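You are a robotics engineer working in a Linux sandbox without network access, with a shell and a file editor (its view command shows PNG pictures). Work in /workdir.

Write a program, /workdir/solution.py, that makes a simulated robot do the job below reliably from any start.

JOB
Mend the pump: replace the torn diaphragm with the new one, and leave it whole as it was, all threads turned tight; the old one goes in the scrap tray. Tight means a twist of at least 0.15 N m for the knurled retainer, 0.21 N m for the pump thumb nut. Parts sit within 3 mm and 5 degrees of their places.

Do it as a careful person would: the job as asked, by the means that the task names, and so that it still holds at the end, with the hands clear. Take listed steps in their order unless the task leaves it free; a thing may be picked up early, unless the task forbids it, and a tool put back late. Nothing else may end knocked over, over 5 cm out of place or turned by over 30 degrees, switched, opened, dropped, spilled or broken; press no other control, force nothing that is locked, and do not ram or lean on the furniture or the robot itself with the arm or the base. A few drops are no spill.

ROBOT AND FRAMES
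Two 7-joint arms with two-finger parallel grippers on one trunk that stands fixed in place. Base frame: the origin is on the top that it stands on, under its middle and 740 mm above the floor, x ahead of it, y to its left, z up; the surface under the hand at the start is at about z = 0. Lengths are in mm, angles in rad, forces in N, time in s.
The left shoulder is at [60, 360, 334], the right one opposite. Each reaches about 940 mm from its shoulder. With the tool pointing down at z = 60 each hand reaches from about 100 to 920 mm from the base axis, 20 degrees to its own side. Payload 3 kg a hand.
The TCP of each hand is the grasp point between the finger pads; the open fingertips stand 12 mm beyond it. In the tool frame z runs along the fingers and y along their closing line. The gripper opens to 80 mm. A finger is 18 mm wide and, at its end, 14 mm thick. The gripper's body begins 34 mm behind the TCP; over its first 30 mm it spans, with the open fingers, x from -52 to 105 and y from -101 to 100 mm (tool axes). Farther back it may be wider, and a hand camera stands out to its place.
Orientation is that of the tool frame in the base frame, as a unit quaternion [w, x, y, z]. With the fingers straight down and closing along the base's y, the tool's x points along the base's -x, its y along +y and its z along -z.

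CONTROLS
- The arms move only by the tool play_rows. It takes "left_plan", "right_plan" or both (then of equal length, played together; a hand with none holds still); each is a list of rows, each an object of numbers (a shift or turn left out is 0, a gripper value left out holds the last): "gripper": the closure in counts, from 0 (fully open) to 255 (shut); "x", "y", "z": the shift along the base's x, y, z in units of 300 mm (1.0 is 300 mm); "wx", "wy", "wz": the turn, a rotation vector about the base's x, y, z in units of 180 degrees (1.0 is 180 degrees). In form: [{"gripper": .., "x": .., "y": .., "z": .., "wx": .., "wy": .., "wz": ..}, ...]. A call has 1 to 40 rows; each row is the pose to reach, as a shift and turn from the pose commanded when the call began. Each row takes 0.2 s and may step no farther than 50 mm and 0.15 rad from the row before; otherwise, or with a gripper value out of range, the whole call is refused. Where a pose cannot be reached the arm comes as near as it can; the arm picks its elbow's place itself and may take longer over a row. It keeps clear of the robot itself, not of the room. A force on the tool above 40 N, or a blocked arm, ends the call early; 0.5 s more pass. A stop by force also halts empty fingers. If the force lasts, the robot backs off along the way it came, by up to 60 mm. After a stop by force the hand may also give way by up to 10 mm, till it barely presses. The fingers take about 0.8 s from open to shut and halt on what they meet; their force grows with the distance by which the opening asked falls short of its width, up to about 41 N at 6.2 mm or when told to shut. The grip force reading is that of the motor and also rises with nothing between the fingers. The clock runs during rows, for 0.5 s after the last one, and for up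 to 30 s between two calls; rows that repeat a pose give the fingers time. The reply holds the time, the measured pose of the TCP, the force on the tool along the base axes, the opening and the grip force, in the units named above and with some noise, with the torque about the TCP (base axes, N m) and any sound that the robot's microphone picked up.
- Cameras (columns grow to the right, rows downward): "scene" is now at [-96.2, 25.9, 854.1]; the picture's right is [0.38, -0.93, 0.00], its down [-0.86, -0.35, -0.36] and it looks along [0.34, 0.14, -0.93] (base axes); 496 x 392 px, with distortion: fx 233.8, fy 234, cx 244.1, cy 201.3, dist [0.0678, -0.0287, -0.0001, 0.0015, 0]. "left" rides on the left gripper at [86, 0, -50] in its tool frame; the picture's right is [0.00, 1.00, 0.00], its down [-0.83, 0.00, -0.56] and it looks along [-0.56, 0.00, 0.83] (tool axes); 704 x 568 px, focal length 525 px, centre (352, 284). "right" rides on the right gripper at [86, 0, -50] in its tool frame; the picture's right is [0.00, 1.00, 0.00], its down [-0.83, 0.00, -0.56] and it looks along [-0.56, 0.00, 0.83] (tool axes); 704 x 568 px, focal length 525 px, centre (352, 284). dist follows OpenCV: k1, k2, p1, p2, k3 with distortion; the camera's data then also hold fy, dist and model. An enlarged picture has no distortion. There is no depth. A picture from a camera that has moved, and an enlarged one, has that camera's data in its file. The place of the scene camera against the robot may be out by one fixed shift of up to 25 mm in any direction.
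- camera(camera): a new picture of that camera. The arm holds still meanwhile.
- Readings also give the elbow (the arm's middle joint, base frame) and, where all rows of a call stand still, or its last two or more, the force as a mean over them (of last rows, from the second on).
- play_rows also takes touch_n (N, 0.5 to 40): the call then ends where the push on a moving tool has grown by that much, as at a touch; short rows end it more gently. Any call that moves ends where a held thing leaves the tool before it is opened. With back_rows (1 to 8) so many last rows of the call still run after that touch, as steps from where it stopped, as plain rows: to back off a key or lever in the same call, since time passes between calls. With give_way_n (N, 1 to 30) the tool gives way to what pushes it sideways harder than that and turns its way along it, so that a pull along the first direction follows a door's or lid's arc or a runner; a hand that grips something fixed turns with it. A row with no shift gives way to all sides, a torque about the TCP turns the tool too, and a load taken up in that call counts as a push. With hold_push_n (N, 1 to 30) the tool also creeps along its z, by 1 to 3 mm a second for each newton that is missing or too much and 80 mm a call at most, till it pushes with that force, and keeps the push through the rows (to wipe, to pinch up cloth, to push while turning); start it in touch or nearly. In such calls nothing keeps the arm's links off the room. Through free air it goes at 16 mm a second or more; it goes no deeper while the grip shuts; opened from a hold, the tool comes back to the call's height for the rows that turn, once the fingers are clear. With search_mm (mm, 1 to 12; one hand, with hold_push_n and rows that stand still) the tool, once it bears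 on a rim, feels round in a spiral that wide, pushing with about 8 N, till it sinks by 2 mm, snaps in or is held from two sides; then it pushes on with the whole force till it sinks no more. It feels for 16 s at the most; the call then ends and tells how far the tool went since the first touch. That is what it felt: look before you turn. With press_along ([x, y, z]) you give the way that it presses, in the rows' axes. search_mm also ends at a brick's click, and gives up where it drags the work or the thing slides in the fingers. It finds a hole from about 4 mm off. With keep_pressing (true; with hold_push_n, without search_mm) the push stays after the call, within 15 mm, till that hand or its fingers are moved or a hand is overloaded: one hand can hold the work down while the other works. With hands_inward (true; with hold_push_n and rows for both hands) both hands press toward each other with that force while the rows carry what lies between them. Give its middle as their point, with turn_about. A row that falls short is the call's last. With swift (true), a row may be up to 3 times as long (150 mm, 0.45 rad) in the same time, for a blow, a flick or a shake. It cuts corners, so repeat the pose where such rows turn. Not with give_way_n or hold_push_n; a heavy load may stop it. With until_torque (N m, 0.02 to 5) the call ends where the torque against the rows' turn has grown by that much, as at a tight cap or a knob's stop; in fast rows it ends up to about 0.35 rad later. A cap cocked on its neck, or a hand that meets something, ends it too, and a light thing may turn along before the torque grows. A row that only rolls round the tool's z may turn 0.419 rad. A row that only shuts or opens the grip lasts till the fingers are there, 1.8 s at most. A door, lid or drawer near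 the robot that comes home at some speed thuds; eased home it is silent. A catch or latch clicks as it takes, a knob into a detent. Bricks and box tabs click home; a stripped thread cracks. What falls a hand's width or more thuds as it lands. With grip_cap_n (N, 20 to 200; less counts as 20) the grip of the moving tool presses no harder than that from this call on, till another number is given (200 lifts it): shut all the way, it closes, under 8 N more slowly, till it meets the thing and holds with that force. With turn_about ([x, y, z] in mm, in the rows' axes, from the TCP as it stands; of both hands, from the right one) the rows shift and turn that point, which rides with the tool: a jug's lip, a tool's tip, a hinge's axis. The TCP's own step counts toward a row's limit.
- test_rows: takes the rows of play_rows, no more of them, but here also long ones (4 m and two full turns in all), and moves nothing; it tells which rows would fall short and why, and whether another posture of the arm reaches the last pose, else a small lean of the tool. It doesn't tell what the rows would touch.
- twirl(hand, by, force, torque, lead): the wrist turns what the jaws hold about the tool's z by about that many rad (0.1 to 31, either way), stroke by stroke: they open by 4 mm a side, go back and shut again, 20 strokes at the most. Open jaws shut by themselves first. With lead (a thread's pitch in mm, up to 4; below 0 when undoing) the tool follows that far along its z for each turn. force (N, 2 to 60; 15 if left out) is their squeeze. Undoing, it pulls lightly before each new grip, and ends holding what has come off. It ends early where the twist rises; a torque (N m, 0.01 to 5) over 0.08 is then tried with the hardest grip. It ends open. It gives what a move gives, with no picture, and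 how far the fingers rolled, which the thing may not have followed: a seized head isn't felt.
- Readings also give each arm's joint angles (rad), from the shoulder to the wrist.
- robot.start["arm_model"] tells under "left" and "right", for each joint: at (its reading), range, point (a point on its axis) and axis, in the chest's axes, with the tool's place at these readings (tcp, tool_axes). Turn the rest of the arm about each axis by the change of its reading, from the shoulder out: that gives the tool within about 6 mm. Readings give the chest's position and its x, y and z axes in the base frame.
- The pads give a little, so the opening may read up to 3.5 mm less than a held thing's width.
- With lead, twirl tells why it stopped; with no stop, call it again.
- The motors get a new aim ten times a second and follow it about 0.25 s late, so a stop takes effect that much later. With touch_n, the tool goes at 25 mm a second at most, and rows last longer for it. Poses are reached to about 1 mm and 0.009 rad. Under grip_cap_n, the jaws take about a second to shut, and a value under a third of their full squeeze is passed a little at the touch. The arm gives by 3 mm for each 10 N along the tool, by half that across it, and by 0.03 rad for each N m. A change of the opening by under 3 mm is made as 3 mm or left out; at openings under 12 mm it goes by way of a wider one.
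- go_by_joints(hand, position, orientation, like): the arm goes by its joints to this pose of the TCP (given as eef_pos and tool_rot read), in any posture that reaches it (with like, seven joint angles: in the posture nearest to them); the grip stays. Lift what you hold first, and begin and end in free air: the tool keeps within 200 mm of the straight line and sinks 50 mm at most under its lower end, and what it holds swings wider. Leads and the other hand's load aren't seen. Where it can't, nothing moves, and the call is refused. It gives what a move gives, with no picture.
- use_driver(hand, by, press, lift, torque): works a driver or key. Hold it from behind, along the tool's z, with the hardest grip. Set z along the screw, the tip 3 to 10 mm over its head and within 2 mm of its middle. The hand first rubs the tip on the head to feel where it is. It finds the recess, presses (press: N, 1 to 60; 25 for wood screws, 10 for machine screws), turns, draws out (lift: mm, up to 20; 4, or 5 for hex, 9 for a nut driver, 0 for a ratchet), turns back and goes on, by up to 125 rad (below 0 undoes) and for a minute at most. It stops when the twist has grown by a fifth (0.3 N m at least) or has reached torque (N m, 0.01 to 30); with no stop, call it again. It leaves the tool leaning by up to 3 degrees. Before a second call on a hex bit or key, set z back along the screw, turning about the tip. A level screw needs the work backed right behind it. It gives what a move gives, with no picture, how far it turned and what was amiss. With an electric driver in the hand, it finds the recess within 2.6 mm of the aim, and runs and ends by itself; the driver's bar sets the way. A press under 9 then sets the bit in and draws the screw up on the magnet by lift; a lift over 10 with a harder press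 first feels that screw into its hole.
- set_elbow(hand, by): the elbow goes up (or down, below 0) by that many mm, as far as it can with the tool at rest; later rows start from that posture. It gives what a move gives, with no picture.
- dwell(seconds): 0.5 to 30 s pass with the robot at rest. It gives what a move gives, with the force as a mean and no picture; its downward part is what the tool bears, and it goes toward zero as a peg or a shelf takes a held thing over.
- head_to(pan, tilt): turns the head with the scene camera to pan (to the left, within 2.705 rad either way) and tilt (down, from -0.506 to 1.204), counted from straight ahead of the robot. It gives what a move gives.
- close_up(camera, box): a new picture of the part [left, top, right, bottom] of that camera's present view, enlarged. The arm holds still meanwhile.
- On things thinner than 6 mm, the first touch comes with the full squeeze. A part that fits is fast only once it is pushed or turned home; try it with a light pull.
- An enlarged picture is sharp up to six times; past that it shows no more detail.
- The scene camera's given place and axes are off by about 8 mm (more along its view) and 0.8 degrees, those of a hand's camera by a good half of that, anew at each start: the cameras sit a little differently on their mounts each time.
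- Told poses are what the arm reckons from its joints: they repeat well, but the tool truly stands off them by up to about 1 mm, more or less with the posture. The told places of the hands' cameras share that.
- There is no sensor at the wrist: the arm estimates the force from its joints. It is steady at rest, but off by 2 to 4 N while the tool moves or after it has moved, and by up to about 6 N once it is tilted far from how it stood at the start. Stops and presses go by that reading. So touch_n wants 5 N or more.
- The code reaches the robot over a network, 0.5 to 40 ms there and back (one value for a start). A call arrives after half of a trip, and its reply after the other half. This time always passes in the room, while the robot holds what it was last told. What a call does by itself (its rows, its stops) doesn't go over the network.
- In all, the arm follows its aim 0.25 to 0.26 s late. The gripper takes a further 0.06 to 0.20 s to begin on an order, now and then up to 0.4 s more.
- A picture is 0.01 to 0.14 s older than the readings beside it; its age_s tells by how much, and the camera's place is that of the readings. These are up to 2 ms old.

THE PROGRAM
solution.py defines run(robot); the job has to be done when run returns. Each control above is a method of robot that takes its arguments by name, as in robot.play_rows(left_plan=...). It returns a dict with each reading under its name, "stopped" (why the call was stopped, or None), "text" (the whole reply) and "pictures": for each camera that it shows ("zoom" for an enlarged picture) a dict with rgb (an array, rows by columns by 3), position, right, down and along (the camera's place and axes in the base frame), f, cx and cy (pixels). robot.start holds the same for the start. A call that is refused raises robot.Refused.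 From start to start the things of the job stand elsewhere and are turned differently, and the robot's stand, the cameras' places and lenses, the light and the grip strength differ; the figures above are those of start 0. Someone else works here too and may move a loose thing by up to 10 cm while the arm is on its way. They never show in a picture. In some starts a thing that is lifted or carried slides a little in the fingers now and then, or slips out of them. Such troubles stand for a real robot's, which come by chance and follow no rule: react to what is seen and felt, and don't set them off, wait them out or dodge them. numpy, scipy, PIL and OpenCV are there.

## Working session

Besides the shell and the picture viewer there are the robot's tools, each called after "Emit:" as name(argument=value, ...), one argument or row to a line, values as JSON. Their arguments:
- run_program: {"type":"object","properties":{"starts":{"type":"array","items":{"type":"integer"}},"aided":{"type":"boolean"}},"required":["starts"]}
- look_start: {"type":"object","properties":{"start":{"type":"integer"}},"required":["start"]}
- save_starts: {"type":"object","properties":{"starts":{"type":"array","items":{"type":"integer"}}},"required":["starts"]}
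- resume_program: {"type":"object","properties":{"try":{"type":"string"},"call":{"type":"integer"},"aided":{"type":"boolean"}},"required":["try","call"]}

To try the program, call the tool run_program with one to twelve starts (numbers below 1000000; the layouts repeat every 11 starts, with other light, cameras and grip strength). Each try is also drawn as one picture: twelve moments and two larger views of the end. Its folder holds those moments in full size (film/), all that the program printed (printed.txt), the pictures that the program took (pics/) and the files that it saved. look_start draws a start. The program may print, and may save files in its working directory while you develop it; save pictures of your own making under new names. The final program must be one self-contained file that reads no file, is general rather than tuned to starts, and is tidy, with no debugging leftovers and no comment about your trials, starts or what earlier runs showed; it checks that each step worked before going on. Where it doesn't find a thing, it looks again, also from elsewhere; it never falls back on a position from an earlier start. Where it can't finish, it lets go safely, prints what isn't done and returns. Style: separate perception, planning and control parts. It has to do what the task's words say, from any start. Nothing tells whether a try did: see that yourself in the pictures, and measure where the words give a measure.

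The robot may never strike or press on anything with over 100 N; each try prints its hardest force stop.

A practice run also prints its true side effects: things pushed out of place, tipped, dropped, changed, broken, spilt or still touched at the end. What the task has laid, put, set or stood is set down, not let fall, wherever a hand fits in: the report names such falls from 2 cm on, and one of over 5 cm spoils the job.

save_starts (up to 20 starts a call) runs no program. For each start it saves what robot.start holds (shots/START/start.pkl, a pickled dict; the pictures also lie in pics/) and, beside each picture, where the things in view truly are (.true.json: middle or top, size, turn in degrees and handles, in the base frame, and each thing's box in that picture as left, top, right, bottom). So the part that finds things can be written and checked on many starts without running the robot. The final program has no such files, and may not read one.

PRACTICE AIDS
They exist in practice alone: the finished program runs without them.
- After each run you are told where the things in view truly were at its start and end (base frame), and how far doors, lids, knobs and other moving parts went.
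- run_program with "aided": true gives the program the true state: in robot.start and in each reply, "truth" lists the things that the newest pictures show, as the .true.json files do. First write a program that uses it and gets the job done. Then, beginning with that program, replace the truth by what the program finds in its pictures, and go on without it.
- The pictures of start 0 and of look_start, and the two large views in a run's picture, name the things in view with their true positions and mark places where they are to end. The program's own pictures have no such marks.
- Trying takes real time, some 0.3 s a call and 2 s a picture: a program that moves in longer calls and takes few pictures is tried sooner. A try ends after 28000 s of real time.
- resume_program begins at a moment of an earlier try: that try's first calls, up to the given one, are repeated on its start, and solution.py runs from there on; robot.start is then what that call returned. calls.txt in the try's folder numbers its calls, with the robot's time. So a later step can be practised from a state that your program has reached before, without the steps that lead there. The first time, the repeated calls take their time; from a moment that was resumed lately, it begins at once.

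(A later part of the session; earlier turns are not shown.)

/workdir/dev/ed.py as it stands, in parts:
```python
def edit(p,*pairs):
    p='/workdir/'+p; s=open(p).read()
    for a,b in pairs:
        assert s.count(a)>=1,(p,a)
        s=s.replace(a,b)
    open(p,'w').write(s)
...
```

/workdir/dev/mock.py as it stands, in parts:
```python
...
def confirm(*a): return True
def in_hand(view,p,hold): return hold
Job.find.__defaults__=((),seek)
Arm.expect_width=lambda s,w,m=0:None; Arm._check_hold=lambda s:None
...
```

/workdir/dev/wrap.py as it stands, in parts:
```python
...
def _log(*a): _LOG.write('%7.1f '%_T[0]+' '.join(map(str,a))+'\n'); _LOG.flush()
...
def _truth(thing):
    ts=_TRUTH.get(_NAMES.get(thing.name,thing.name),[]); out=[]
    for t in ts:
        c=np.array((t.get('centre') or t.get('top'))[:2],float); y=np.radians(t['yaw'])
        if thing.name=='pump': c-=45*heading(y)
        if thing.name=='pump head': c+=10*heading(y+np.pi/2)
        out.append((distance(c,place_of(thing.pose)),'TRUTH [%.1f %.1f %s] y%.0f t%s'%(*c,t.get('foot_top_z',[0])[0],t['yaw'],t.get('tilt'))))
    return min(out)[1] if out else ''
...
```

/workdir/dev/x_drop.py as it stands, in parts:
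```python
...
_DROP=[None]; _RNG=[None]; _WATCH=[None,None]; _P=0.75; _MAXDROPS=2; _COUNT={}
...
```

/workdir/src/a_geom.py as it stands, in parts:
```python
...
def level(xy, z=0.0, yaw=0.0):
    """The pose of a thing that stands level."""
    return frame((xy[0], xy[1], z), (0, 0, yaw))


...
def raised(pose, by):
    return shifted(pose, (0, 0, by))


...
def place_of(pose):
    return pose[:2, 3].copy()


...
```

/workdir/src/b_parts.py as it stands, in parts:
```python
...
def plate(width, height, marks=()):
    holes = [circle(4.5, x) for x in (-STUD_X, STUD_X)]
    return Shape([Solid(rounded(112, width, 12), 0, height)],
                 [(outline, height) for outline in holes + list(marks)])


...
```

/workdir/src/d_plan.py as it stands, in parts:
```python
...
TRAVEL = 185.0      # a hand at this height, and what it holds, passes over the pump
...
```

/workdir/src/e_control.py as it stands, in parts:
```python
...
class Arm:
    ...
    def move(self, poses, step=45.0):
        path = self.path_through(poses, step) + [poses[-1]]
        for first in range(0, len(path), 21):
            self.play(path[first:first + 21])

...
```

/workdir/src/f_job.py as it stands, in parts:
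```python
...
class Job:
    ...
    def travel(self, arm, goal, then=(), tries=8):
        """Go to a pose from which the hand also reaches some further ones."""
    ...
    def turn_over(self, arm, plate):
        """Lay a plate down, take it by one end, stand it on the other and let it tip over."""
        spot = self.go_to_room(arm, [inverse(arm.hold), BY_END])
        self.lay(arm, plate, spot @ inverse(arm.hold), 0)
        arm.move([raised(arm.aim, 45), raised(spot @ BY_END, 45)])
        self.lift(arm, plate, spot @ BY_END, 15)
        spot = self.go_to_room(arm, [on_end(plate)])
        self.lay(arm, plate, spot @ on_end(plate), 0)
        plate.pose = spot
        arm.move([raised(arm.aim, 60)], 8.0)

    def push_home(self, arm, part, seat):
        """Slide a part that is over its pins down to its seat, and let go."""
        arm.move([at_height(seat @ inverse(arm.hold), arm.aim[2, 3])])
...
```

Emit:
run_program(
  starts=[64,66],
)

```text
start 64: the program ran to its end; ended at 73 s after 38 calls; force stops 0; side effects: none; picture: runs/033_start64/film.png
truly, at the start (base frame, mm): pump body middle [187.0, 120.0, 71.0], turned -120.0 degrees; new diaphragm middle [221.0, 490.0, 22.0], turned -97.0 degrees; chamber plate middle [210.0, 159.0, 90.0], turned -120.0 degrees; valve plate middle [210.0, 159.0, 102.0], turned -120.0 degrees; head gasket middle [210.0, 159.0, 109.0], turned -120.0 degrees; pump head middle [201.0, 164.0, 121.0], turned -120.0 degrees; pump thumb nut middle [232.0, 197.0, 139.0], turned -120.0 degrees; pump thumb nut middle [188.0, 120.0, 139.0], turned -120.0 degrees; pump scrap top [151.0, -109.0, 4.0], turned -106.0 degrees; pump leaflet middle [498.0, 192.0, 133.0], turned -87.0 degrees
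truly, at the end (base frame, mm): pump body middle [187.0, 120.0, 71.0], turned -120.0 degrees; new diaphragm middle [221.0, 490.0, 22.0], turned -97.0 degrees; chamber plate middle [210.0, 159.0, 90.0], turned -120.0 degrees; valve plate middle [210.0, 159.0, 102.0], turned -120.0 degrees; head gasket middle [210.0, 159.0, 109.0], turned -120.0 degrees; pump head middle [201.0, 164.0, 121.0], turned -120.0 degrees; pump thumb nut middle [232.0, 197.0, 139.0], turned -120.0 degrees; pump thumb nut middle [188.0, 120.0, 139.0], turned -120.0 degrees; pump scrap top [151.0, -109.0, 4.0], turned -106.0 degrees; pump leaflet middle [498.0, 192.0, 133.0], turned -87.0 degrees; red hose plug middle [316.0, 692.0, 15.0], turned 0.0 degrees; red hose plug middle [354.0, 692.0, 15.0], turned -180.0 degrees; yellow hose plug middle [282.0, 692.0, 15.0], turned -178.0 degrees; blue hose plug middle [388.0, 692.0, 15.0], turned -177.0 degrees; blue hose plug middle [426.0, 692.0, 15.0], turned -179.0 degrees; green hose plug middle [460.0, 692.0, 15.0], turned -179.0 degrees

start 66: the program ran to its end; ended at 72 s after 43 calls; force stops 0; side effects: none; picture: runs/033_start66/film.png
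truly, at the start (base frame, mm): pump body middle [163.0, 174.0, 71.0], turned -131.0 degrees; new diaphragm middle [223.0, 505.0, 22.0], turned -86.0 degrees; chamber plate middle [192.0, 208.0, 90.0], turned -131.0 degrees; valve plate middle [192.0, 208.0, 102.0], turned -131.0 degrees; head gasket middle [192.0, 208.0, 109.0], turned -131.0 degrees; pump head middle [185.0, 214.0, 121.0], turned -131.0 degrees; pump thumb nut middle [221.0, 241.0, 139.0], turned -131.0 degrees; pump thumb nut middle [163.0, 175.0, 139.0], turned -131.0 degrees; pump scrap top [162.0, -61.0, 4.0], turned -120.0 degrees; pump leaflet middle [444.0, 209.0, 133.0], turned -76.0 degrees
truly, at the end (base frame, mm): pump body middle [163.0, 174.0, 71.0], turned -131.0 degrees; new diaphragm middle [223.0, 505.0, 22.0], turned -86.0 degrees; chamber plate middle [192.0, 208.0, 90.0], turned -131.0 degrees; valve plate middle [192.0, 208.0, 102.0], turned -131.0 degrees; head gasket middle [192.0, 208.0, 109.0], turned -131.0 degrees; pump head middle [185.0, 214.0, 121.0], turned -131.0 degrees; pump thumb nut middle [221.0, 241.0, 139.0], turned -131.0 degrees; pump thumb nut middle [163.0, 175.0, 139.0], turned -131.0 degrees; torn diaphragm middle [192.0, 208.0, 80.0], turned -131.0 degrees; pump scrap top [162.0, -61.0, 4.0], turned -120.0 degrees; pump leaflet middle [444.0, 209.0, 133.0], turned -76.0 degrees; red hose plug middle [316.0, 742.0, 15.0], turned 0.0 degrees; red hose plug middle [354.0, 742.0, 15.0], turned -180.0 degrees; blue hose plug middle [388.0, 742.0, 15.0], turned -177.0 degrees; blue hose plug middle [426.0, 742.0, 15.0], turned -179.0 degrees; spares board middle [186.0, 543.0, 14.0], turned -86.0 degrees
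```

```bash
cd /workdir; for s in 64 66; do tail -32 runs/033_start$s/log.txt | cut -c1-230; echo; done
```

```text
    9.0    seek_near pump [213.9 166.2 0.0] y-119.7 t0.0 sup 0.86 n 503
    9.0    seek_near pump [213.9 166.1 0.0] y60.3 t0.0 sup 0.72 n 513
    9.0  find pump [214.4 165.7 0.0] y-119.8 t0.0  [ 0.  -0.  -1.2]
    9.0    seek_near scrap tray [155.2 -100.3 0.0] y-16.3 t0.0 sup 0.85 n 202
    9.0    seek_near scrap tray [155.8 -100.6 0.0] y-15.9 t0.0 sup 0.80 n 202
    9.0  find scrap tray [155.2 -100.3 0.0] y-16.3 t0.0  [ 0.  -0.  -1.2]
   25.6    #13 play r 19  [330.1 -100.3 184.9] y-89.8 t0.1 F [0.8, -0.4, 0.0] Tz 0.21 w 80.0   [0.733, -0.255, 0.037, 2.789, 0.016, 0.609, -0.82]
   26.7    #14 play r 1  [329.7 -100.0 184.8] y-89.8 t0.1 F [1.1, 0.1, -0.3] Tz 0.09 w 49.9   
   33.4    #16 play r 21  [569.7 -159.7 184.9] y112.2 t0.1 F [-1.5, 0.1, -0.3] Tz 0.06 w 49.9   [0.443, 0.204, -0.068, 2.22, 0.021, 0.716, 1.543]
   35.5    #17 play r 8  [569.6 -159.9 53.9] y112.6 t0.3 F [0.7, -0.8, 1.0] Tz 0.06 w 49.9   
   36.6    #18 play r 3  [570.2 -160.0 27.7] y112.4 t0.2 F [-0.3, -1.2, 1.0] Tz 0.15 w 49.9   
   38.7    #19 play r 8 t [570.0 -160.1 12.6] y112.4 t0.2 F [-0.1, -1.3, 0.9] Tz 0.11 w 49.9   
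   39.8    #20 play r 2  [570.0 -160.1 12.6] y112.4 t0.2 F [-0.1, -1.4, 0.9] Tz 0.1 w 64.1   
   42.5    #21 play r 11  [584.5 -194.8 60.4] y112.5 t48.7 F [-0.3, -0.7, 0.5] Tz 0.04 w 64.1   [-0.269, 0.677, 0.386, 1.986, 0.702, 0.96, 0.709]
   43.6    #22 play r 3  [589.0 -205.8 25.3] y112.5 t48.8 F [0.8, 0.1, 1.3] Tz 0.17 w 64.1   
   45.7    #23 play r 8 t [585.0 -194.7 15.5] y112.6 t48.6 F [1.5, -0.8, 0.9] Tz 0.25 w 64.1   
   46.6    #24 play r 1  [585.0 -194.7 15.4] y112.6 t48.6 F [1.4, -0.8, 1.0] Tz 0.24 w 42.0   
   46.6  took [13.3 0.0 -38.4] y0.0 t48.6
   49.7    #25 play r 13  [584.4 -195.2 184.9] y112.4 t48.7 F [1.6, -0.8, -0.2] Tz 0.15 w 42.0   [-0.302, 0.405, 0.405, 2.037, 0.723, 1.148, 0.826]
   55.6    #27 play r 21  [565.1 -164.4 184.6] y-97.5 t56.8 F [0.3, 0.5, 1.7] Tz 0.13 w 42.0   [-0.6, 0.508, 0.754, 2.084, 0.695, 1.098, -1.763]
   57.7    #28 play r 8  [561.3 -158.1 131.5] y-67.5 t58.4 F [0.9, 0.1, 1.4] Tz 0.26 w 42.0   
   58.8    #29 play r 3  [560.7 -158.5 105.1] y-67.7 t58.4 F [1.3, 0.3, 1.6] Tz 0.22 w 42.0   
   61.1    #30 play r 9 t [560.9 -158.0 86.6] y-67.5 t58.4 F [0.3, -0.6, 1.2] Tz 0.26 w 42.0   
   62.4    #31 play r 2  [561.0 -158.1 86.6] y-67.5 t58.4 F [0.3, -0.6, 1.2] Tz 0.26 w 64.1   
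   64.7    #32 play r 9  [560.7 -158.2 146.4] y-67.7 t58.4 F [1.0, -0.5, -0.4] Tz 0.04 w 64.1   
   64.7 PRINT turned
   66.0    #33 play r 4  [560.8 -158.7 184.6] y-67.7 t58.4 F [0.6, -0.8, 0.9] Tz 0.07 w 64.1   
   67.2    #34 set_ r 0  [561.1 -158.5 184.8] y-67.5 t58.4 F [1.1, -1.1, 0.5] Tz 0.08 w 64.1  ['right hand out of reach, approached as far as the arm can: row 1'] [-0.391, 0.445, 0.532, 2.075, 0.827, 1.178, -2.363]
   72.0    #36 play r 21  [214.5 165.4 325.2] y-119.9 t0.3 F [0.0, -1.3, -1.5] Tz 0.02 w 64.1   [-0.363, -0.328, 1.555, 2.065, 0.363, 1.112, -0.026]
   72.9    #37 play r 2  [214.6 165.2 324.7] y-119.8 t0.2 F [0.0, -1.7, -1.5] Tz 0.02 w 64.1   
   72.9    #38 camera right
   72.9 END cpu 16

   28.0    #14 play r 1  [330.0 -99.7 184.9] y-89.8 t0.3 F [-1.0, -0.2, -0.7] Tz -0.06 w 80.0   
   29.2    #15 play r 1  [330.0 -99.7 184.9] y-89.8 t0.3 F [-1.0, -0.2, -0.7] Tz -0.06 w 50.0   
   35.7    #17 play r 21  [538.0 -116.0 335.0] y143.8 t0.2 F [-2.0, 1.2, -0.2] Tz -0.02 w 50.0   [0.421, -0.031, 0.051, 2.1, 0.0, 1.077, 1.103]
   39.4    #18 play r 16  [589.8 -119.6 54.6] y112.4 t0.3 F [-2.3, -1.2, -2.0] Tz -0.06 w 50.0   [0.408, 0.557, 0.016, 2.08, -0.016, 0.506, 1.613]
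   40.5    #19 play r 3  [590.3 -119.9 27.6] y112.4 t0.3 F [-1.6, 1.6, 0.5] Tz -0.15 w 50.0   
   42.7    #20 play r 8 t [590.5 -120.3 12.7] y112.4 t0.3 F [-1.3, 0.8, 0.1] Tz 0.03 w 50.0   
   43.8    #21 play r 2  [590.4 -120.3 12.7] y112.4 t0.3 F [-1.3, 0.7, 0.2] Tz 0.03 w 64.0   
   46.5    #22 play r 11  [604.7 -154.9 60.3] y112.3 t48.6 F [-2.6, 1.0, -2.2] Tz -0.07 w 64.0   [-0.295, 0.757, 0.496, 1.908, 0.623, 0.904, 0.82]
   47.6    #23 play r 3  [608.9 -165.4 25.5] y112.2 t48.7 F [-1.1, 0.6, -0.8] Tz -0.11 w 64.0   
   49.8    #24 play r 8 t [605.0 -154.7 15.8] y112.3 t48.6 F [-1.2, -0.5, -0.4] Tz -0.14 w 64.0   
   50.9    #25 play r 1  [604.6 -154.9 15.5] y112.3 t48.6 F [-1.0, -0.8, -0.8] Tz -0.11 w 42.0   
   50.9  took [13.1 0.0 -38.3] y0.0 t48.6
   54.0    #26 play r 13  [604.8 -154.9 185.4] y112.3 t48.6 F [-1.6, 0.9, -2.8] Tz 0.0 w 42.0   [-0.337, 0.49, 0.529, 1.957, 0.67, 1.084, 0.925]
   59.9    #28 play r 21  [568.5 -58.0 185.5] y-97.4 t56.7 F [-1.1, -0.2, -1.2] Tz -0.08 w 42.0   [-0.634, 0.754, 1.037, 2.037, 0.483, 0.843, -1.504]
   62.0    #29 play r 8  [561.5 -38.1 130.8] y-67.7 t58.5 F [-0.8, 0.2, 0.1] Tz 0.05 w 42.0   
   63.1    #30 play r 3  [561.4 -38.2 105.1] y-67.7 t58.5 F [-0.9, 0.8, -1.0] Tz 0.06 w 42.0   
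   65.4    #31 play r 9 t [561.1 -38.5 87.2] y-67.6 t58.5 F [-1.1, 1.0, -1.9] Tz 0.01 w 42.0   
   66.8    #32 play r 2  [561.1 -38.5 87.3] y-67.6 t58.5 F [-1.1, 1.0, -1.9] Tz 0.02 w 64.0   
   69.1    #33 play r 9  [560.8 -38.3 147.2] y-67.7 t58.5 F [-1.3, 3.1, -2.8] Tz -0.04 w 64.0   
   69.1 PRINT turned
   70.4    #34 play r 4  [560.9 -38.1 185.2] y-67.6 t58.5 F [0.6, 1.8, -2.8] Tz 0.19 w 64.0   
   72.0    #35 set_ r 0  [560.9 -38.1 185.2] y-67.6 t58.6 F [-0.8, 0.7, -0.4] Tz 0.01 w 64.0  ['right hand out of reach, approached as far as the arm can: row 1'] [-0.159, 0.508, 0.534, 1.997, 0.939, 1.038, -2.278]
   72.0    #36 test right hand would fall short: row 7, 8 (row 7: the arm would meet the other arm; short by 45.0 mm and 0.14 rad; no clear posture reaches the last pose from here; it does w
   72.0    #37 test right hand would fall short: row 7, 8, 9 (row 7: the arm would meet the other arm; short by 42.0 mm and 0.14 rad; no clear posture reaches the last pose from here; it doe
   72.0    #38 test right hand would fall short: row 7, 8 (row 7: the arm would meet the other arm; short by 62.0 mm and 0.192 rad; no clear posture reaches the last pose from here; it does 
   72.0    #39 test right hand would fall short: row 8, 9 (row 8: the arm would meet the other arm; short by 66.0 mm and 0.0 rad; no clear posture reaches the last pose from here; it does wi
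   72.0    #40 test right hand would fall short: row 8, 9 (row 8: the arm would meet the other arm; short by 70.0 mm and 0.0 rad; no clear posture reaches the last pose from here; it does wi
   72.0    #41 test right hand would fall short: row 7, 8 (row 7: the arm would meet the other arm; short by 63.0 mm and 0.209 rad; no clear posture reaches the last pose from here; it does 
   72.0    #42 test right hand would fall short: row 9, 10 (row 9: the arm would meet the other arm; short by 53.0 mm and 0.192 rad; no clear posture reaches the last pose from here; it does
   72.0    #43 test right hand would fall short: row 10, 11 (row 10: the arm would meet the other arm; short by 58.0 mm and 0.0 rad; no clear posture reaches the last pose from here; it does
   72.0 PRINT FAILED the right arm has no way to [191. 213. 325.]
   72.0 END cpu 17
```

```bash
cd /workdir; cat > /tmp/e.py <<'EOF'
exec(open('dev/ed.py').read())
edit('src/f_job.py',('''        arm.move([raised(arm.aim, 60)], 8.0)

''','''        arm.move([raised(arm.aim, 60)], 8.0)
        self.travel(arm, level(place_of(spot), TRAVEL, -np.pi / 2))

'''))
edit('dev/mock.py',('def in_hand(view,p,hold): return hold','def in_hand(view,p,hold): return hold\ndef is_upside_down(*a): return False'))
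EOF
python3 /tmp/e.py; python3 dev/mock.py 3 | tail -25
cp dev/x_drop.py dev/x_drop2.py; cat >> dev/x_drop2.py <<'EOF'

_P=0.42; _MAXDROPS=1; _TMAX=1950; _FLIP=[None]; _INTURN=[False]
def _WANT(s,part): return part.name!='thumb nut' and not _INTURN[0]
_iud=is_upside_down
def is_upside_down(view,plate,pose):
    r=_iud(view,plate,pose)
    if _FLIP[0] is None: _FLIP[0]=['valve plate','pump head','none'][int(_RNG[0].integers(0,3))]
    if plate.badge is not None: _log('BADGE',plate.name,r,_truth(plate))
    if plate.name==_FLIP[0]: _FLIP[0]='done'; _log('FORCED FLIP'); return True
    return r
_to=Job.turn_over
def _turn_over(s,arm,plate):
    _log('turn_over',plate.name); _INTURN[0]=True; _DROP[0]=None; _WATCH[:]=[plate,None]
    try: _to(s,arm,plate)
    finally: _INTURN[0]=False
Job.turn_over=_turn_over
EOF
python3 dev/build.py dev until=16 extra=dev/x_drop2.py
```

```text
bring the pump within reach                   t 43 calls 20 cpu 0.8 [213. 108. 230.]
take off the thumb nut                        t 133 calls 46 cpu 1.3 [ 288. -100.   95.]
take off the thumb nut                        t 222 calls 71 cpu 1.3 [ 344. -160.   95.]
take off the pump head                        t 242 calls 82 cpu 1.6 [ 400. -120.   94.]
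take off the head gasket                      t 263 calls 93 cpu 0.1 [ 400. -120.  105.]
take off the valve plate                      t 284 calls 104 cpu 0.1 [ 400. -120.  117.]
take off the chamber plate                    t 305 calls 115 cpu 0.1 [ 400. -120.  130.]
take off the retainer                         t 414 calls 153 cpu 1.7 [ 520. -180.   95.]
scrap the torn diaphragm                      t 439 calls 165 cpu 0.1 [177. -83. 172.]
fetch the new diaphragm                       t 507 calls 191 cpu 0.6 [ 400. -430.  330.]
fit the new diaphragm                         t 533 calls 205 cpu 0.1 [213. 108. 165.]
fit the retainer                              t 660 calls 257 cpu 0.1 [213. 108. 179.]
fit the chamber plate                         t 689 calls 271 cpu 0.1 [213. 108. 179.]
fit the valve plate                           t 716 calls 285 cpu 0.1 [213. 108. 191.]
fit the head gasket                           t 743 calls 298 cpu 0.1 [213. 108. 192.]
fit the pump head                             t 768 calls 311 cpu 0.1 [213. 108. 205.]
fit the thumb nut                             t 881 calls 353 cpu 0.1 [192. 147. 226.]
fit the thumb nut                             t 996 calls 396 cpu 0.1 [234.  70. 226.]
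check the twist of the thumb nut              t 1036 calls 418 cpu 0.1 [192. 147. 226.]
check the twist of the thumb nut              t 1076 calls 440 cpu 0.0 [234.  70. 226.]
put the pump back in its place                t 1115 calls 457 cpu 0.2 [293. 170. 400.]
1119.4000000000904 59
103131 bytes
```

Emit:
run_program(
  starts=[76,77,78,79,80,81,82,83,84,85,86,87],
  aided=true,
)

```text
start 76: the program ran to its end; ended at 1386 s after 735 calls; force stops 1, the hardest at 40 N; side effects: none; picture: runs/034_start76/film.png
truly, at the start (base frame, mm): pump body middle [207.0, 282.0, 71.0], turned -95.0 degrees; new diaphragm middle [159.0, 479.0, 22.0], turned -108.0 degrees; chamber plate middle [211.0, 327.0, 90.0], turned -95.0 degrees; valve plate middle [211.0, 327.0, 102.0], turned -95.0 degrees; head gasket middle [211.0, 327.0, 109.0], turned -95.0 degrees; pump head middle [201.0, 328.0, 121.0], turned -95.0 degrees; pump thumb nut middle [215.0, 371.0, 139.0], turned -95.0 degrees; pump thumb nut middle [207.0, 283.0, 139.0], turned -95.0 degrees; pump leaflet middle [457.0, 220.0, 133.0], turned -93.0 degrees; yellow hose plug middle [244.0, 692.0, 15.0], turned -179.0 degrees; yellow hose middle [262.0, 783.0, 11.0]; yellow hose plug middle [282.0, 692.0, 15.0], turned -178.0 degrees; red hose plug middle [316.0, 692.0, 15.0], turned 0.0 degrees; red hose middle [335.0, 784.0, 11.0]; red hose plug middle [354.0, 692.0, 15.0], turned -180.0 degrees; sensor hose board middle [362.0, 766.0, 4.0], turned -90.0 degrees
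truly, at the end (base frame, mm): pump body middle [220.0, 78.0, 71.0], turned -90.0 degrees; new diaphragm middle [219.0, 124.0, 80.0], turned 125.0 degrees; chamber plate middle [220.0, 123.0, 90.0], turned -90.0 degrees; valve plate middle [220.0, 124.0, 102.0], turned -90.0 degrees; head gasket middle [219.0, 124.0, 109.0], turned -90.0 degrees; pump head middle [209.0, 123.0, 121.0], turned -91.0 degrees; pump thumb nut middle [351.0, -169.0, 9.0], turned -108.0 degrees; pump thumb nut middle [287.0, -100.0, 9.0], turned -110.0 degrees; torn diaphragm middle [153.0, -131.0, 6.0], turned 106.0 degrees; pump leaflet middle [457.0, 220.0, 133.0], turned -93.0 degrees; scrap tray middle [153.0, -134.0, 18.0], turned -98.0 degrees; sensor hose board middle [362.0, 766.0, 4.0], turned -90.0 degrees; red hose middle [335.0, 784.0, 11.0]; yellow hose middle [262.0, 783.0, 11.0]; spares board middle [139.0, 527.0, 14.0], turned -108.0 degrees

start 77: the program ran to its end; ended at 1954 s after 2219 calls; force stops 4, the hardest at 40 N; side effects: none; picture: runs/034_start77/film.png
truly, at the start (base frame, mm): pump body middle [163.0, 174.0, 71.0], turned -131.0 degrees; chamber plate middle [192.0, 208.0, 90.0], turned -131.0 degrees; valve plate middle [192.0, 208.0, 102.0], turned -131.0 degrees; head gasket middle [192.0, 208.0, 109.0], turned -131.0 degrees; pump head middle [185.0, 214.0, 121.0], turned -131.0 degrees; pump thumb nut middle [221.0, 241.0, 139.0], turned -131.0 degrees; pump thumb nut middle [163.0, 175.0, 139.0], turned -131.0 degrees; pump scrap top [162.0, -61.0, 4.0], turned -120.0 degrees; pump leaflet middle [443.0, 209.0, 133.0], turned -76.0 degrees
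truly, at the end (base frame, mm): pump body middle [255.0, 116.0, 71.0], turned -80.0 degrees; new diaphragm middle [223.0, 505.0, 22.0], turned -86.0 degrees; chamber plate middle [403.0, -110.0, 41.0], turned -90.0 degrees; valve plate middle [402.0, -110.0, 29.0], turned -90.0 degrees; head gasket middle [399.0, -111.0, 22.0], turned -93.0 degrees; pump head middle [389.0, -111.0, 10.0], turned -93.0 degrees; knurled retainer middle [396.0, -111.0, 48.0], turned -112.0 degrees; pump thumb nut middle [328.0, -40.0, 9.0], turned -124.0 degrees; pump thumb nut middle [288.0, -100.0, 9.0], turned -109.0 degrees; torn diaphragm middle [247.0, 159.0, 80.0], turned -80.0 degrees; pump scrap top [162.0, -61.0, 4.0], turned -120.0 degrees; pump leaflet middle [460.0, 209.0, 133.0], turned -73.0 degrees; yellow hose plug middle [282.0, 742.0, 15.0], turned -178.0 degrees; blue hose plug middle [388.0, 742.0, 15.0], turned -177.0 degrees; blue hose plug middle [426.0, 742.0, 15.0], turned -179.0 degrees; spares board middle [185.0, 543.0, 14.0], turned -86.0 degrees

start 78: the program ran to its end; ended at 1931 s after 1078 calls; force stops 6, the hardest at 46 N; side effects: pump nut1 on the floor; pump torn was dropped, not set down; picture: runs/034_start78/film.png
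truly, at the start (base frame, mm): pump body middle [144.0, 142.0, 71.0], turned -76.0 degrees; new diaphragm middle [160.0, 484.0, 22.0], turned -108.0 degrees; chamber plate middle [133.0, 185.0, 90.0], turned -76.0 degrees; valve plate middle [133.0, 185.0, 102.0], turned -76.0 degrees; head gasket middle [133.0, 185.0, 109.0], turned -76.0 degrees; pump head middle [123.0, 183.0, 121.0], turned -76.0 degrees; pump thumb nut middle [123.0, 228.0, 139.0], turned -76.0 degrees; pump thumb nut middle [144.0, 143.0, 139.0], turned -76.0 degrees; pump scrap top [182.0, -117.0, 4.0], turned -102.0 degrees; pump leaflet middle [478.0, 218.0, 133.0], turned -80.0 degrees; blue hose plug middle [388.0, 692.0, 15.0], turned -177.0 degrees; blue hose plug middle [426.0, 692.0, 15.0], turned -179.0 degrees; red hose plug middle [354.0, 692.0, 15.0], turned -180.0 degrees; green hose plug middle [460.0, 692.0, 15.0], turned -179.0 degrees; red hose plug middle [316.0, 692.0, 15.0], turned 0.0 degrees
truly, at the end (base frame, mm): pump body middle [241.0, 74.0, 71.0], turned -53.0 degrees; new diaphragm middle [214.0, 110.0, 80.0], turned 15.0 degrees; chamber plate middle [214.0, 110.0, 90.0], turned -53.0 degrees; valve plate middle [214.0, 110.0, 102.0], turned -53.0 degrees; head gasket middle [214.0, 110.0, 109.0], turned -53.0 degrees; pump head middle [206.0, 104.0, 121.0], turned -53.0 degrees; knurled retainer middle [214.0, 110.0, 88.0], turned 9.0 degrees; pump thumb nut middle [277.0, -91.0, 15.0], turned -150.0 degrees; pump thumb nut middle [-1580.0, -407.0, -725.0], turned -178.0 degrees; torn diaphragm middle [241.0, -123.0, 30.0], turned -95.0 degrees; pump scrap top [182.0, -117.0, 4.0], turned -102.0 degrees; scrap tray middle [182.0, -117.0, 18.0], turned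 -102.0 degrees; pump leaflet middle [478.0, 218.0, 133.0], turned -80.0 degrees; red hose plug middle [316.0, 692.0, 15.0], turned 0.0 degrees; red hose plug middle [354.0, 692.0, 15.0], turned -180.0 degrees; blue hose plug middle [388.0, 692.0, 15.0], turned -177.0 degrees

start 79: the program ran to its end; ended at 1752 s after 939 calls; force stops 4, the hardest at 40 N; side effects: none; picture: runs/034_start79/film.png
truly, at the start (base frame, mm): pump body middle [176.0, 100.0, 71.0], turned -61.0 degrees; new diaphragm middle [217.0, 489.0, 22.0], turned -105.0 degrees; chamber plate middle [154.0, 139.0, 90.0], turned -61.0 degrees; valve plate middle [154.0, 139.0, 102.0], turned -61.0 degrees; head gasket middle [154.0, 139.0, 109.0], turned -61.0 degrees; pump head middle [145.0, 134.0, 121.0], turned -61.0 degrees; pump thumb nut middle [132.0, 177.0, 139.0], turned -61.0 degrees; pump thumb nut middle [175.0, 101.0, 139.0], turned -61.0 degrees; pump leaflet middle [481.0, 222.0, 133.0], turned -79.0 degrees
truly, at the end (base frame, mm): pump body middle [284.0, -15.0, 71.0], turned -51.0 degrees; new diaphragm middle [255.0, 20.0, 80.0], turned -117.0 degrees; chamber plate middle [255.0, 21.0, 90.0], turned -51.0 degrees; valve plate middle [318.0, -182.0, 5.0], turned -45.0 degrees; head gasket middle [487.0, -170.0, 22.0], turned -90.0 degrees; pump head middle [478.0, -170.0, 10.0], turned -90.0 degrees; knurled retainer middle [255.0, 21.0, 88.0], turned 12.0 degrees; pump thumb nut middle [440.0, -110.0, 9.0], turned -92.0 degrees; pump thumb nut middle [380.0, -118.0, 9.0], turned -94.0 degrees; torn diaphragm middle [137.0, -121.0, 6.0], turned -120.0 degrees; scrap tray middle [136.0, -129.0, 18.0], turned -119.0 degrees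; teal t-shirt middle [352.0, -388.0, 36.0], its own corners (two of the hem, then the upper outer ends) [[357.0, -467.0, 5.0], [349.0, -395.0, 5.0], [451.0, -339.0, 5.0], [275.0, -442.0, 5.0]], the middle of its top edge [376.0, -304.0, 9.0], 20% lying open; soft goods tote middle [362.0, -391.0, 45.0], turned -90.0 degrees; blue hose plug middle [388.0, 692.0, 15.0], turned -177.0 degrees; blue hose plug middle [426.0, 692.0, 15.0], turned -179.0 degrees; green hose plug middle [460.0, 692.0, 15.0], turned -179.0 degrees

start 80: the program ran to its end; ended at 1950 s after 1023 calls; force stops 7, the hardest at 44 N; side effects: none; picture: runs/034_start80/film.png
truly, at the start (base frame, mm): pump body middle [226.0, 144.0, 71.0], turned -47.0 degrees; chamber plate middle [195.0, 177.0, 90.0], turned -47.0 degrees; head gasket middle [195.0, 177.0, 109.0], turned -47.0 degrees; pump head middle [188.0, 170.0, 121.0], turned -47.0 degrees; pump thumb nut middle [165.0, 209.0, 139.0], turned -47.0 degrees; pump thumb nut middle [225.0, 145.0, 139.0], turned -47.0 degrees; pump scrap top [129.0, -132.0, 4.0], turned -97.0 degrees; pump leaflet middle [505.0, 194.0, 133.0], turned -94.0 degrees; spares board middle [191.0, 533.0, 14.0], turned -76.0 degrees
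truly, at the end (base frame, mm): pump body middle [235.0, 63.0, 71.0], turned -60.0 degrees; new diaphragm middle [213.0, 101.0, 80.0], turned -95.0 degrees; chamber plate middle [213.0, 102.0, 90.0], turned -60.0 degrees; valve plate middle [551.0, -141.0, 5.0], turned 112.0 degrees; head gasket middle [412.0, -128.0, 22.0], turned -90.0 degrees; pump head middle [400.0, -129.0, 10.0], turned -90.0 degrees; knurled retainer middle [213.0, 102.0, 88.0], turned -7.0 degrees; pump thumb nut middle [352.0, -171.0, 9.0], turned -109.0 degrees; pump thumb nut middle [298.0, -100.0, 9.0], turned -110.0 degrees; torn diaphragm middle [129.0, -119.0, 6.0], turned 38.0 degrees; pump scrap top [127.0, -129.0, 4.0], turned -97.0 degrees; teal t-shirt middle [355.0, -389.0, 36.0], its own corners (two of the hem, then the upper outer ends) [[358.0, -468.0, 5.0], [351.0, -396.0, 5.0], [454.0, -341.0, 5.0], [277.0, -443.0, 5.0]], the middle of its top edge [379.0, -305.0, 9.0], 21% lying open; soft goods tote middle [364.0, -392.0, 45.0], turned -91.0 degrees; pump leaflet middle [505.0, 194.0, 133.0], turned -94.0 degrees; red hose plug middle [316.0, 692.0, 15.0], turned 0.0 degrees; red hose plug middle [354.0, 692.0, 15.0], turned -180.0 degrees

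start 81: the program ran to its end; ended at 1953 s after 1391 calls; force stops 0; side effects: none; picture: runs/034_start81/film.png
truly, at the start (base frame, mm): pump body middle [112.0, 191.0, 71.0], turned -150.0 degrees; new diaphragm middle [182.0, 499.0, 22.0], turned -94.0 degrees; chamber plate middle [151.0, 214.0, 90.0], turned -150.0 degrees; valve plate middle [151.0, 214.0, 102.0], turned -150.0 degrees; head gasket middle [151.0, 214.0, 109.0], turned -150.0 degrees; pump head middle [146.0, 223.0, 121.0], turned -150.0 degrees; pump thumb nut middle [189.0, 236.0, 139.0], turned -150.0 degrees; pump thumb nut middle [113.0, 192.0, 139.0], turned -150.0 degrees; pump leaflet middle [488.0, 170.0, 133.0], turned -90.0 degrees; spares board middle [149.0, 541.0, 14.0], turned -94.0 degrees; yellow hose plug middle [282.0, 692.0, 15.0], turned -178.0 degrees; red hose plug middle [316.0, 692.0, 15.0], turned 0.0 degrees; yellow hose plug middle [244.0, 692.0, 15.0], turned -179.0 degrees; red hose plug middle [354.0, 692.0, 15.0], turned -180.0 degrees; blue hose plug middle [388.0, 692.0, 15.0], turned -177.0 degrees
truly, at the end (base frame, mm): pump body middle [263.0, 94.0, 71.0], turned -70.0 degrees; new diaphragm middle [251.0, -83.0, 24.0], turned -136.0 degrees; chamber plate middle [407.0, -122.0, 41.0], turned -90.0 degrees; valve plate middle [407.0, -121.0, 29.0], turned -90.0 degrees; head gasket middle [408.0, -121.0, 22.0], turned -90.0 degrees; pump head middle [398.0, -121.0, 10.0], turned -90.0 degrees; knurled retainer middle [513.0, -201.0, 7.0], turned -61.0 degrees; pump thumb nut middle [336.0, -150.0, 9.0], turned -104.0 degrees; pump thumb nut middle [311.0, -63.0, 9.0], turned -21.0 degrees; teal t-shirt middle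 [353.0, -387.0, 36.0], its own corners (two of the hem, then the upper outer ends) [[357.0, -466.0, 5.0], [349.0, -394.0, 5.0], [451.0, -338.0, 5.0], [276.0, -442.0, 5.0]], the middle of its top edge [376.0, -303.0, 9.0], 20% lying open; soft goods tote middle [362.0, -390.0, 45.0], turned -90.0 degrees; scrap tray middle [184.0, -112.0, 18.0], turned -73.0 degrees; pump leaflet middle [488.0, 170.0, 133.0], turned -90.0 degrees

start 82: the program ran to its end; ended at 1262 s after 640 calls; force stops 1, the hardest at 40 N; side effects: none; picture: runs/034_start82/film.png
truly, at the start (base frame, mm): pump body middle [161.0, 175.0, 71.0], turned -106.0 degrees; new diaphragm middle [232.0, 508.0, 22.0], turned -86.0 degrees; chamber plate middle [173.0, 218.0, 90.0], turned -106.0 degrees; valve plate middle [173.0, 218.0, 102.0], turned -106.0 degrees; head gasket middle [173.0, 218.0, 109.0], turned -106.0 degrees; pump head middle [164.0, 221.0, 121.0], turned -106.0 degrees; pump thumb nut middle [186.0, 260.0, 139.0], turned -106.0 degrees; pump thumb nut middle [161.0, 176.0, 139.0], turned -106.0 degrees; pump scrap top [144.0, -67.0, 4.0], turned -100.0 degrees; pump leaflet middle [443.0, 269.0, 133.0], turned -84.0 degrees; blue hose plug middle [426.0, 742.0, 15.0], turned -179.0 degrees; blue hose plug middle [388.0, 742.0, 15.0], turned -177.0 degrees; green hose plug middle [460.0, 742.0, 15.0], turned -179.0 degrees; green hose plug middle [498.0, 742.0, 15.0], turned 0.0 degrees
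truly, at the end (base frame, mm): pump body middle [253.0, 86.0, 71.0], turned -72.0 degrees; new diaphragm middle [239.0, 130.0, 80.0], turned -117.0 degrees; chamber plate middle [239.0, 129.0, 90.0], turned -72.0 degrees; valve plate middle [239.0, 129.0, 102.0], turned -72.0 degrees; head gasket middle [239.0, 129.0, 109.0], turned -72.0 degrees; pump head middle [229.0, 125.0, 121.0], turned -72.0 degrees; pump thumb nut middle [359.0, -29.0, 9.0], turned -89.0 degrees; pump thumb nut middle [281.0, -91.0, 9.0], turned -109.0 degrees; torn diaphragm middle [148.0, -56.0, 6.0], turned -95.0 degrees; pump scrap top [144.0, -67.0, 4.0], turned -100.0 degrees; pump leaflet middle [443.0, 269.0, 133.0], turned -84.0 degrees; scrap tray middle [144.0, -67.0, 18.0], turned -100.0 degrees; blue hose plug middle [426.0, 742.0, 15.0], turned -179.0 degrees; spares board middle [194.0, 546.0, 14.0], turned -86.0 degrees; green hose plug middle [460.0, 742.0, 15.0], turned -179.0 degrees; green hose plug middle [498.0, 742.0, 15.0], turned 0.0 degrees

start 83: the program ran to its end; ended at 1951 s after 1412 calls; force stops 0; side effects: none; picture: runs/034_start83/film.png
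truly, at the start (base frame, mm): pump body middle [206.0, 155.0, 71.0], turned -52.0 degrees; new diaphragm middle [210.0, 470.0, 22.0], turned -110.0 degrees; chamber plate middle [178.0, 190.0, 90.0], turned -52.0 degrees; valve plate middle [178.0, 190.0, 102.0], turned -52.0 degrees; head gasket middle [178.0, 190.0, 109.0], turned -52.0 degrees; pump head middle [170.0, 184.0, 121.0], turned -52.0 degrees; pump thumb nut middle [151.0, 224.0, 139.0], turned -52.0 degrees; pump thumb nut middle [205.0, 155.0, 139.0], turned -52.0 degrees; pump scrap top [140.0, -116.0, 4.0], turned -93.0 degrees; pump leaflet middle [485.0, 188.0, 133.0], turned -86.0 degrees; red hose plug middle [354.0, 692.0, 15.0], turned -180.0 degrees; red hose plug middle [316.0, 692.0, 15.0], turned 0.0 degrees; spares board middle [190.0, 520.0, 14.0], turned -110.0 degrees; blue hose plug middle [388.0, 692.0, 15.0], turned -177.0 degrees; blue hose plug middle [426.0, 692.0, 15.0], turned -179.0 degrees; green hose plug middle [460.0, 692.0, 15.0], turned -179.0 degrees
truly, at the end (base frame, mm): pump body middle [238.0, 63.0, 71.0], turned -60.0 degrees; new diaphragm middle [210.0, 470.0, 22.0], turned -110.0 degrees; chamber plate middle [407.0, -120.0, 21.0], turned -90.0 degrees; valve plate middle [407.0, -120.0, 9.0], turned -90.0 degrees; head gasket middle [409.0, -120.0, 2.0], turned -90.0 degrees; pump head middle [508.0, -166.0, 10.0], turned -109.0 degrees; knurled retainer middle [85.0, -146.0, 18.0], turned 87.0 degrees; pump thumb nut middle [344.0, -160.0, 9.0], turned -90.0 degrees; pump thumb nut middle [296.0, -100.0, 9.0], turned -110.0 degrees; torn diaphragm middle [215.0, 102.0, 80.0], turned -60.0 degrees; pump scrap top [136.0, -123.0, 4.0], turned -92.0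 degrees; pump leaflet middle [485.0, 188.0, 133.0], turned -86.0 degrees; red hose plug middle [316.0, 692.0, 15.0], turned 0.0 degrees; red hose plug middle [354.0, 692.0, 15.0], turned -180.0 degrees; blue hose plug middle [388.0, 692.0, 15.0], turned -177.0 degrees; blue hose plug middle [426.0, 692.0, 15.0], turned -179.0 degrees

start 84: the program ran to its end; ended at 1711 s after 941 calls; force stops 1, the hardest at 56 N; side effects: none; picture: runs/034_start84/film.png
truly, at the start (base frame, mm): pump body middle [147.0, 150.0, 71.0], turned -99.0 degrees; new diaphragm middle [195.0, 464.0, 22.0], turned -103.0 degrees; chamber plate middle [154.0, 195.0, 90.0], turned -99.0 degrees; valve plate middle [154.0, 195.0, 102.0], turned -99.0 degrees; head gasket middle [154.0, 195.0, 109.0], turned -99.0 degrees; pump head middle [144.0, 196.0, 121.0], turned -99.0 degrees; pump thumb nut middle [160.0, 238.0, 139.0], turned -99.0 degrees; pump thumb nut middle [147.0, 151.0, 139.0], turned -99.0 degrees; pump scrap top [155.0, -106.0, 4.0], turned -70.0 degrees; pump leaflet middle [505.0, 159.0, 133.0], turned -84.0 degrees; blue hose plug middle [426.0, 692.0, 15.0], turned -179.0 degrees; blue hose plug middle [388.0, 692.0, 15.0], turned -177.0 degrees; green hose plug middle [460.0, 692.0, 15.0], turned -179.0 degrees; green hose plug middle [498.0, 692.0, 15.0], turned 0.0 degrees
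truly, at the end (base frame, mm): pump body middle [244.0, 80.0, 71.0], turned -65.0 degrees; new diaphragm middle [226.0, 120.0, 80.0], turned 56.0 degrees; chamber plate middle [226.0, 120.0, 90.0], turned -65.0 degrees; valve plate middle [226.0, 120.0, 102.0], turned -65.0 degrees; head gasket middle [226.0, 120.0, 109.0], turned -65.0 degrees; pump head middle [217.0, 116.0, 121.0], turned -65.0 degrees; knurled retainer middle [225.0, 120.0, 88.0], turned -24.0 degrees; pump thumb nut middle [344.0, -160.0, 9.0], turned -89.0 degrees; pump thumb nut middle [290.0, -101.0, 9.0], turned -109.0 degrees; torn diaphragm middle [160.0, -95.0, 6.0], turned -145.0 degrees; pump scrap top [155.0, -106.0, 4.0], turned -70.0 degrees; pump leaflet middle [497.0, 179.0, 133.0], turned -86.0 degrees; scrap tray middle [155.0, -106.0, 18.0], turned -70.0 degrees; blue hose plug middle [426.0, 692.0, 15.0], turned -179.0 degrees; green hose plug middle [460.0, 692.0, 15.0], turned -179.0 degrees; sensor hose board middle [362.0, 766.0, 4.0], turned -90.0 degrees

start 85: the program ran to its end; ended at 1349 s after 714 calls; force stops 0; side effects: none; picture: runs/034_start85/film.png
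truly, at the start (base frame, mm): pump body middle [235.0, 79.0, 71.0], turned -83.0 degrees; new diaphragm middle [208.0, 511.0, 22.0], turned -66.0 degrees; chamber plate middle [229.0, 124.0, 90.0], turned -83.0 degrees; head gasket middle [229.0, 124.0, 109.0], turned -83.0 degrees; pump head middle [219.0, 122.0, 121.0], turned -83.0 degrees; pump thumb nut middle [224.0, 167.0, 139.0], turned -83.0 degrees; pump thumb nut middle [235.0, 80.0, 139.0], turned -83.0 degrees; pump scrap top [127.0, -140.0, 4.0], turned -90.0 degrees; pump leaflet middle [498.0, 214.0, 133.0], turned -78.0 degrees
truly, at the end (base frame, mm): pump body middle [235.0, 79.0, 71.0], turned -83.0 degrees; new diaphragm middle [229.0, 123.0, 80.0], turned -100.0 degrees; chamber plate middle [229.0, 123.0, 90.0], turned -82.0 degrees; valve plate middle [229.0, 123.0, 102.0], turned -82.0 degrees; head gasket middle [229.0, 123.0, 109.0], turned -82.0 degrees; pump head middle [219.0, 122.0, 121.0], turned -82.0 degrees; pump thumb nut middle [344.0, -160.0, 9.0], turned -108.0 degrees; pump thumb nut middle [279.0, -91.0, 9.0], turned -108.0 degrees; torn diaphragm middle [125.0, -131.0, 6.0], turned -167.0 degrees; pump scrap top [127.0, -140.0, 4.0], turned -90.0 degrees; pump leaflet middle [498.0, 214.0, 133.0], turned -78.0 degrees; scrap tray middle [127.0, -140.0, 18.0], turned -90.0 degrees; red hose plug middle [316.0, 692.0, 15.0], turned 0.0 degrees; red hose plug middle [354.0, 692.0, 15.0], turned -180.0 degrees; yellow hose plug middle [282.0, 692.0, 15.0], turned -178.0 degrees; blue hose plug middle [388.0, 692.0, 15.0], turned -177.0 degrees

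start 86: the program ran to its end; ended at 1950 s after 1556 calls; force stops 0; side effects: pump head is still touched; picture: runs/034_start86/film.png
truly, at the start (base frame, mm): pump body middle [187.0, 120.0, 71.0], turned -120.0 degrees; chamber plate middle [210.0, 159.0, 90.0], turned -120.0 degrees; head gasket middle [210.0, 159.0, 109.0], turned -120.0 degrees; pump head middle [201.0, 164.0, 121.0], turned -120.0 degrees; pump thumb nut middle [232.0, 197.0, 139.0], turned -120.0 degrees; pump thumb nut middle [188.0, 120.0, 139.0], turned -120.0 degrees; pump scrap top [151.0, -109.0, 4.0], turned -106.0 degrees; pump leaflet middle [498.0, 192.0, 133.0], turned -87.0 degrees; blue hose plug middle [426.0, 692.0, 15.0], turned -179.0 degrees; green hose plug middle [460.0, 692.0, 15.0], turned -179.0 degrees; blue hose plug middle [388.0, 692.0, 15.0], turned -177.0 degrees; green hose plug middle [498.0, 692.0, 15.0], turned 0.0 degrees
truly, at the end (base frame, mm): pump body middle [220.0, 90.0, 71.0], turned -100.0 degrees; new diaphragm middle [221.0, 496.0, 26.0], turned -97.0 degrees; chamber plate middle [228.0, 135.0, 86.0], turned -100.0 degrees; valve plate middle [228.0, 133.0, 99.0], turned -99.0 degrees; head gasket middle [228.0, 133.0, 106.0], turned -99.0 degrees; pump head middle [217.0, 133.0, 151.0], turned -99.0 degrees; pump thumb nut middle [288.0, -101.0, 9.0], turned -109.0 degrees; torn diaphragm middle [152.0, -98.0, 6.0], turned 167.0 degrees; pump scrap top [151.0, -109.0, 4.0], turned -106.0 degrees; pump leaflet middle [498.0, 192.0, 133.0], turned -87.0 degrees; scrap tray middle [151.0, -109.0, 18.0], turned -106.0 degrees; spares board middle [191.0, 534.0, 14.0], turned -97.0 degrees

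start 87: the program ran to its end; ended at 1400 s after 739 calls; force stops 1, the hardest at 49 N; side effects: none; picture: runs/034_start87/film.png
truly, at the start (base frame, mm): pump body middle [207.0, 282.0, 71.0], turned -95.0 degrees; new diaphragm middle [159.0, 479.0, 22.0], turned -108.0 degrees; chamber plate middle [211.0, 327.0, 90.0], turned -95.0 degrees; valve plate middle [211.0, 327.0, 102.0], turned -95.0 degrees; head gasket middle [211.0, 327.0, 109.0], turned -95.0 degrees; pump head middle [201.0, 328.0, 121.0], turned -95.0 degrees; pump thumb nut middle [215.0, 371.0, 139.0], turned -95.0 degrees; pump thumb nut middle [207.0, 283.0, 139.0], turned -95.0 degrees; pump leaflet middle [457.0, 220.0, 133.0], turned -93.0 degrees
truly, at the end (base frame, mm): pump body middle [213.0, 72.0, 71.0], turned -89.0 degrees; new diaphragm middle [213.0, 117.0, 80.0], turned 148.0 degrees; chamber plate middle [213.0, 118.0, 90.0], turned -89.0 degrees; valve plate middle [212.0, 118.0, 102.0], turned -89.0 degrees; head gasket middle [212.0, 118.0, 109.0], turned -89.0 degrees; pump head middle [203.0, 117.0, 121.0], turned -89.0 degrees; pump thumb nut middle [344.0, -160.0, 9.0], turned -91.0 degrees; pump thumb nut middle [288.0, -100.0, 9.0], turned -109.0 degrees; pump leaflet middle [457.0, 220.0, 133.0], turned -93.0 degrees; scrap tray middle [153.0, -134.0, 18.0], turned -98.0 degrees; red hose plug middle [316.0, 692.0, 15.0], turned 0.0 degrees; red hose plug middle [354.0, 692.0, 15.0], turned -180.0 degrees; yellow hose plug middle [282.0, 692.0, 15.0], turned -178.0 degrees; blue hose plug middle [388.0, 692.0, 15.0], turned -177.0 degrees; yellow hose plug middle [244.0, 692.0, 15.0], turned -179.0 degrees; blue hose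 plug middle [426.0, 692.0, 15.0], turned -179.0 degrees
```

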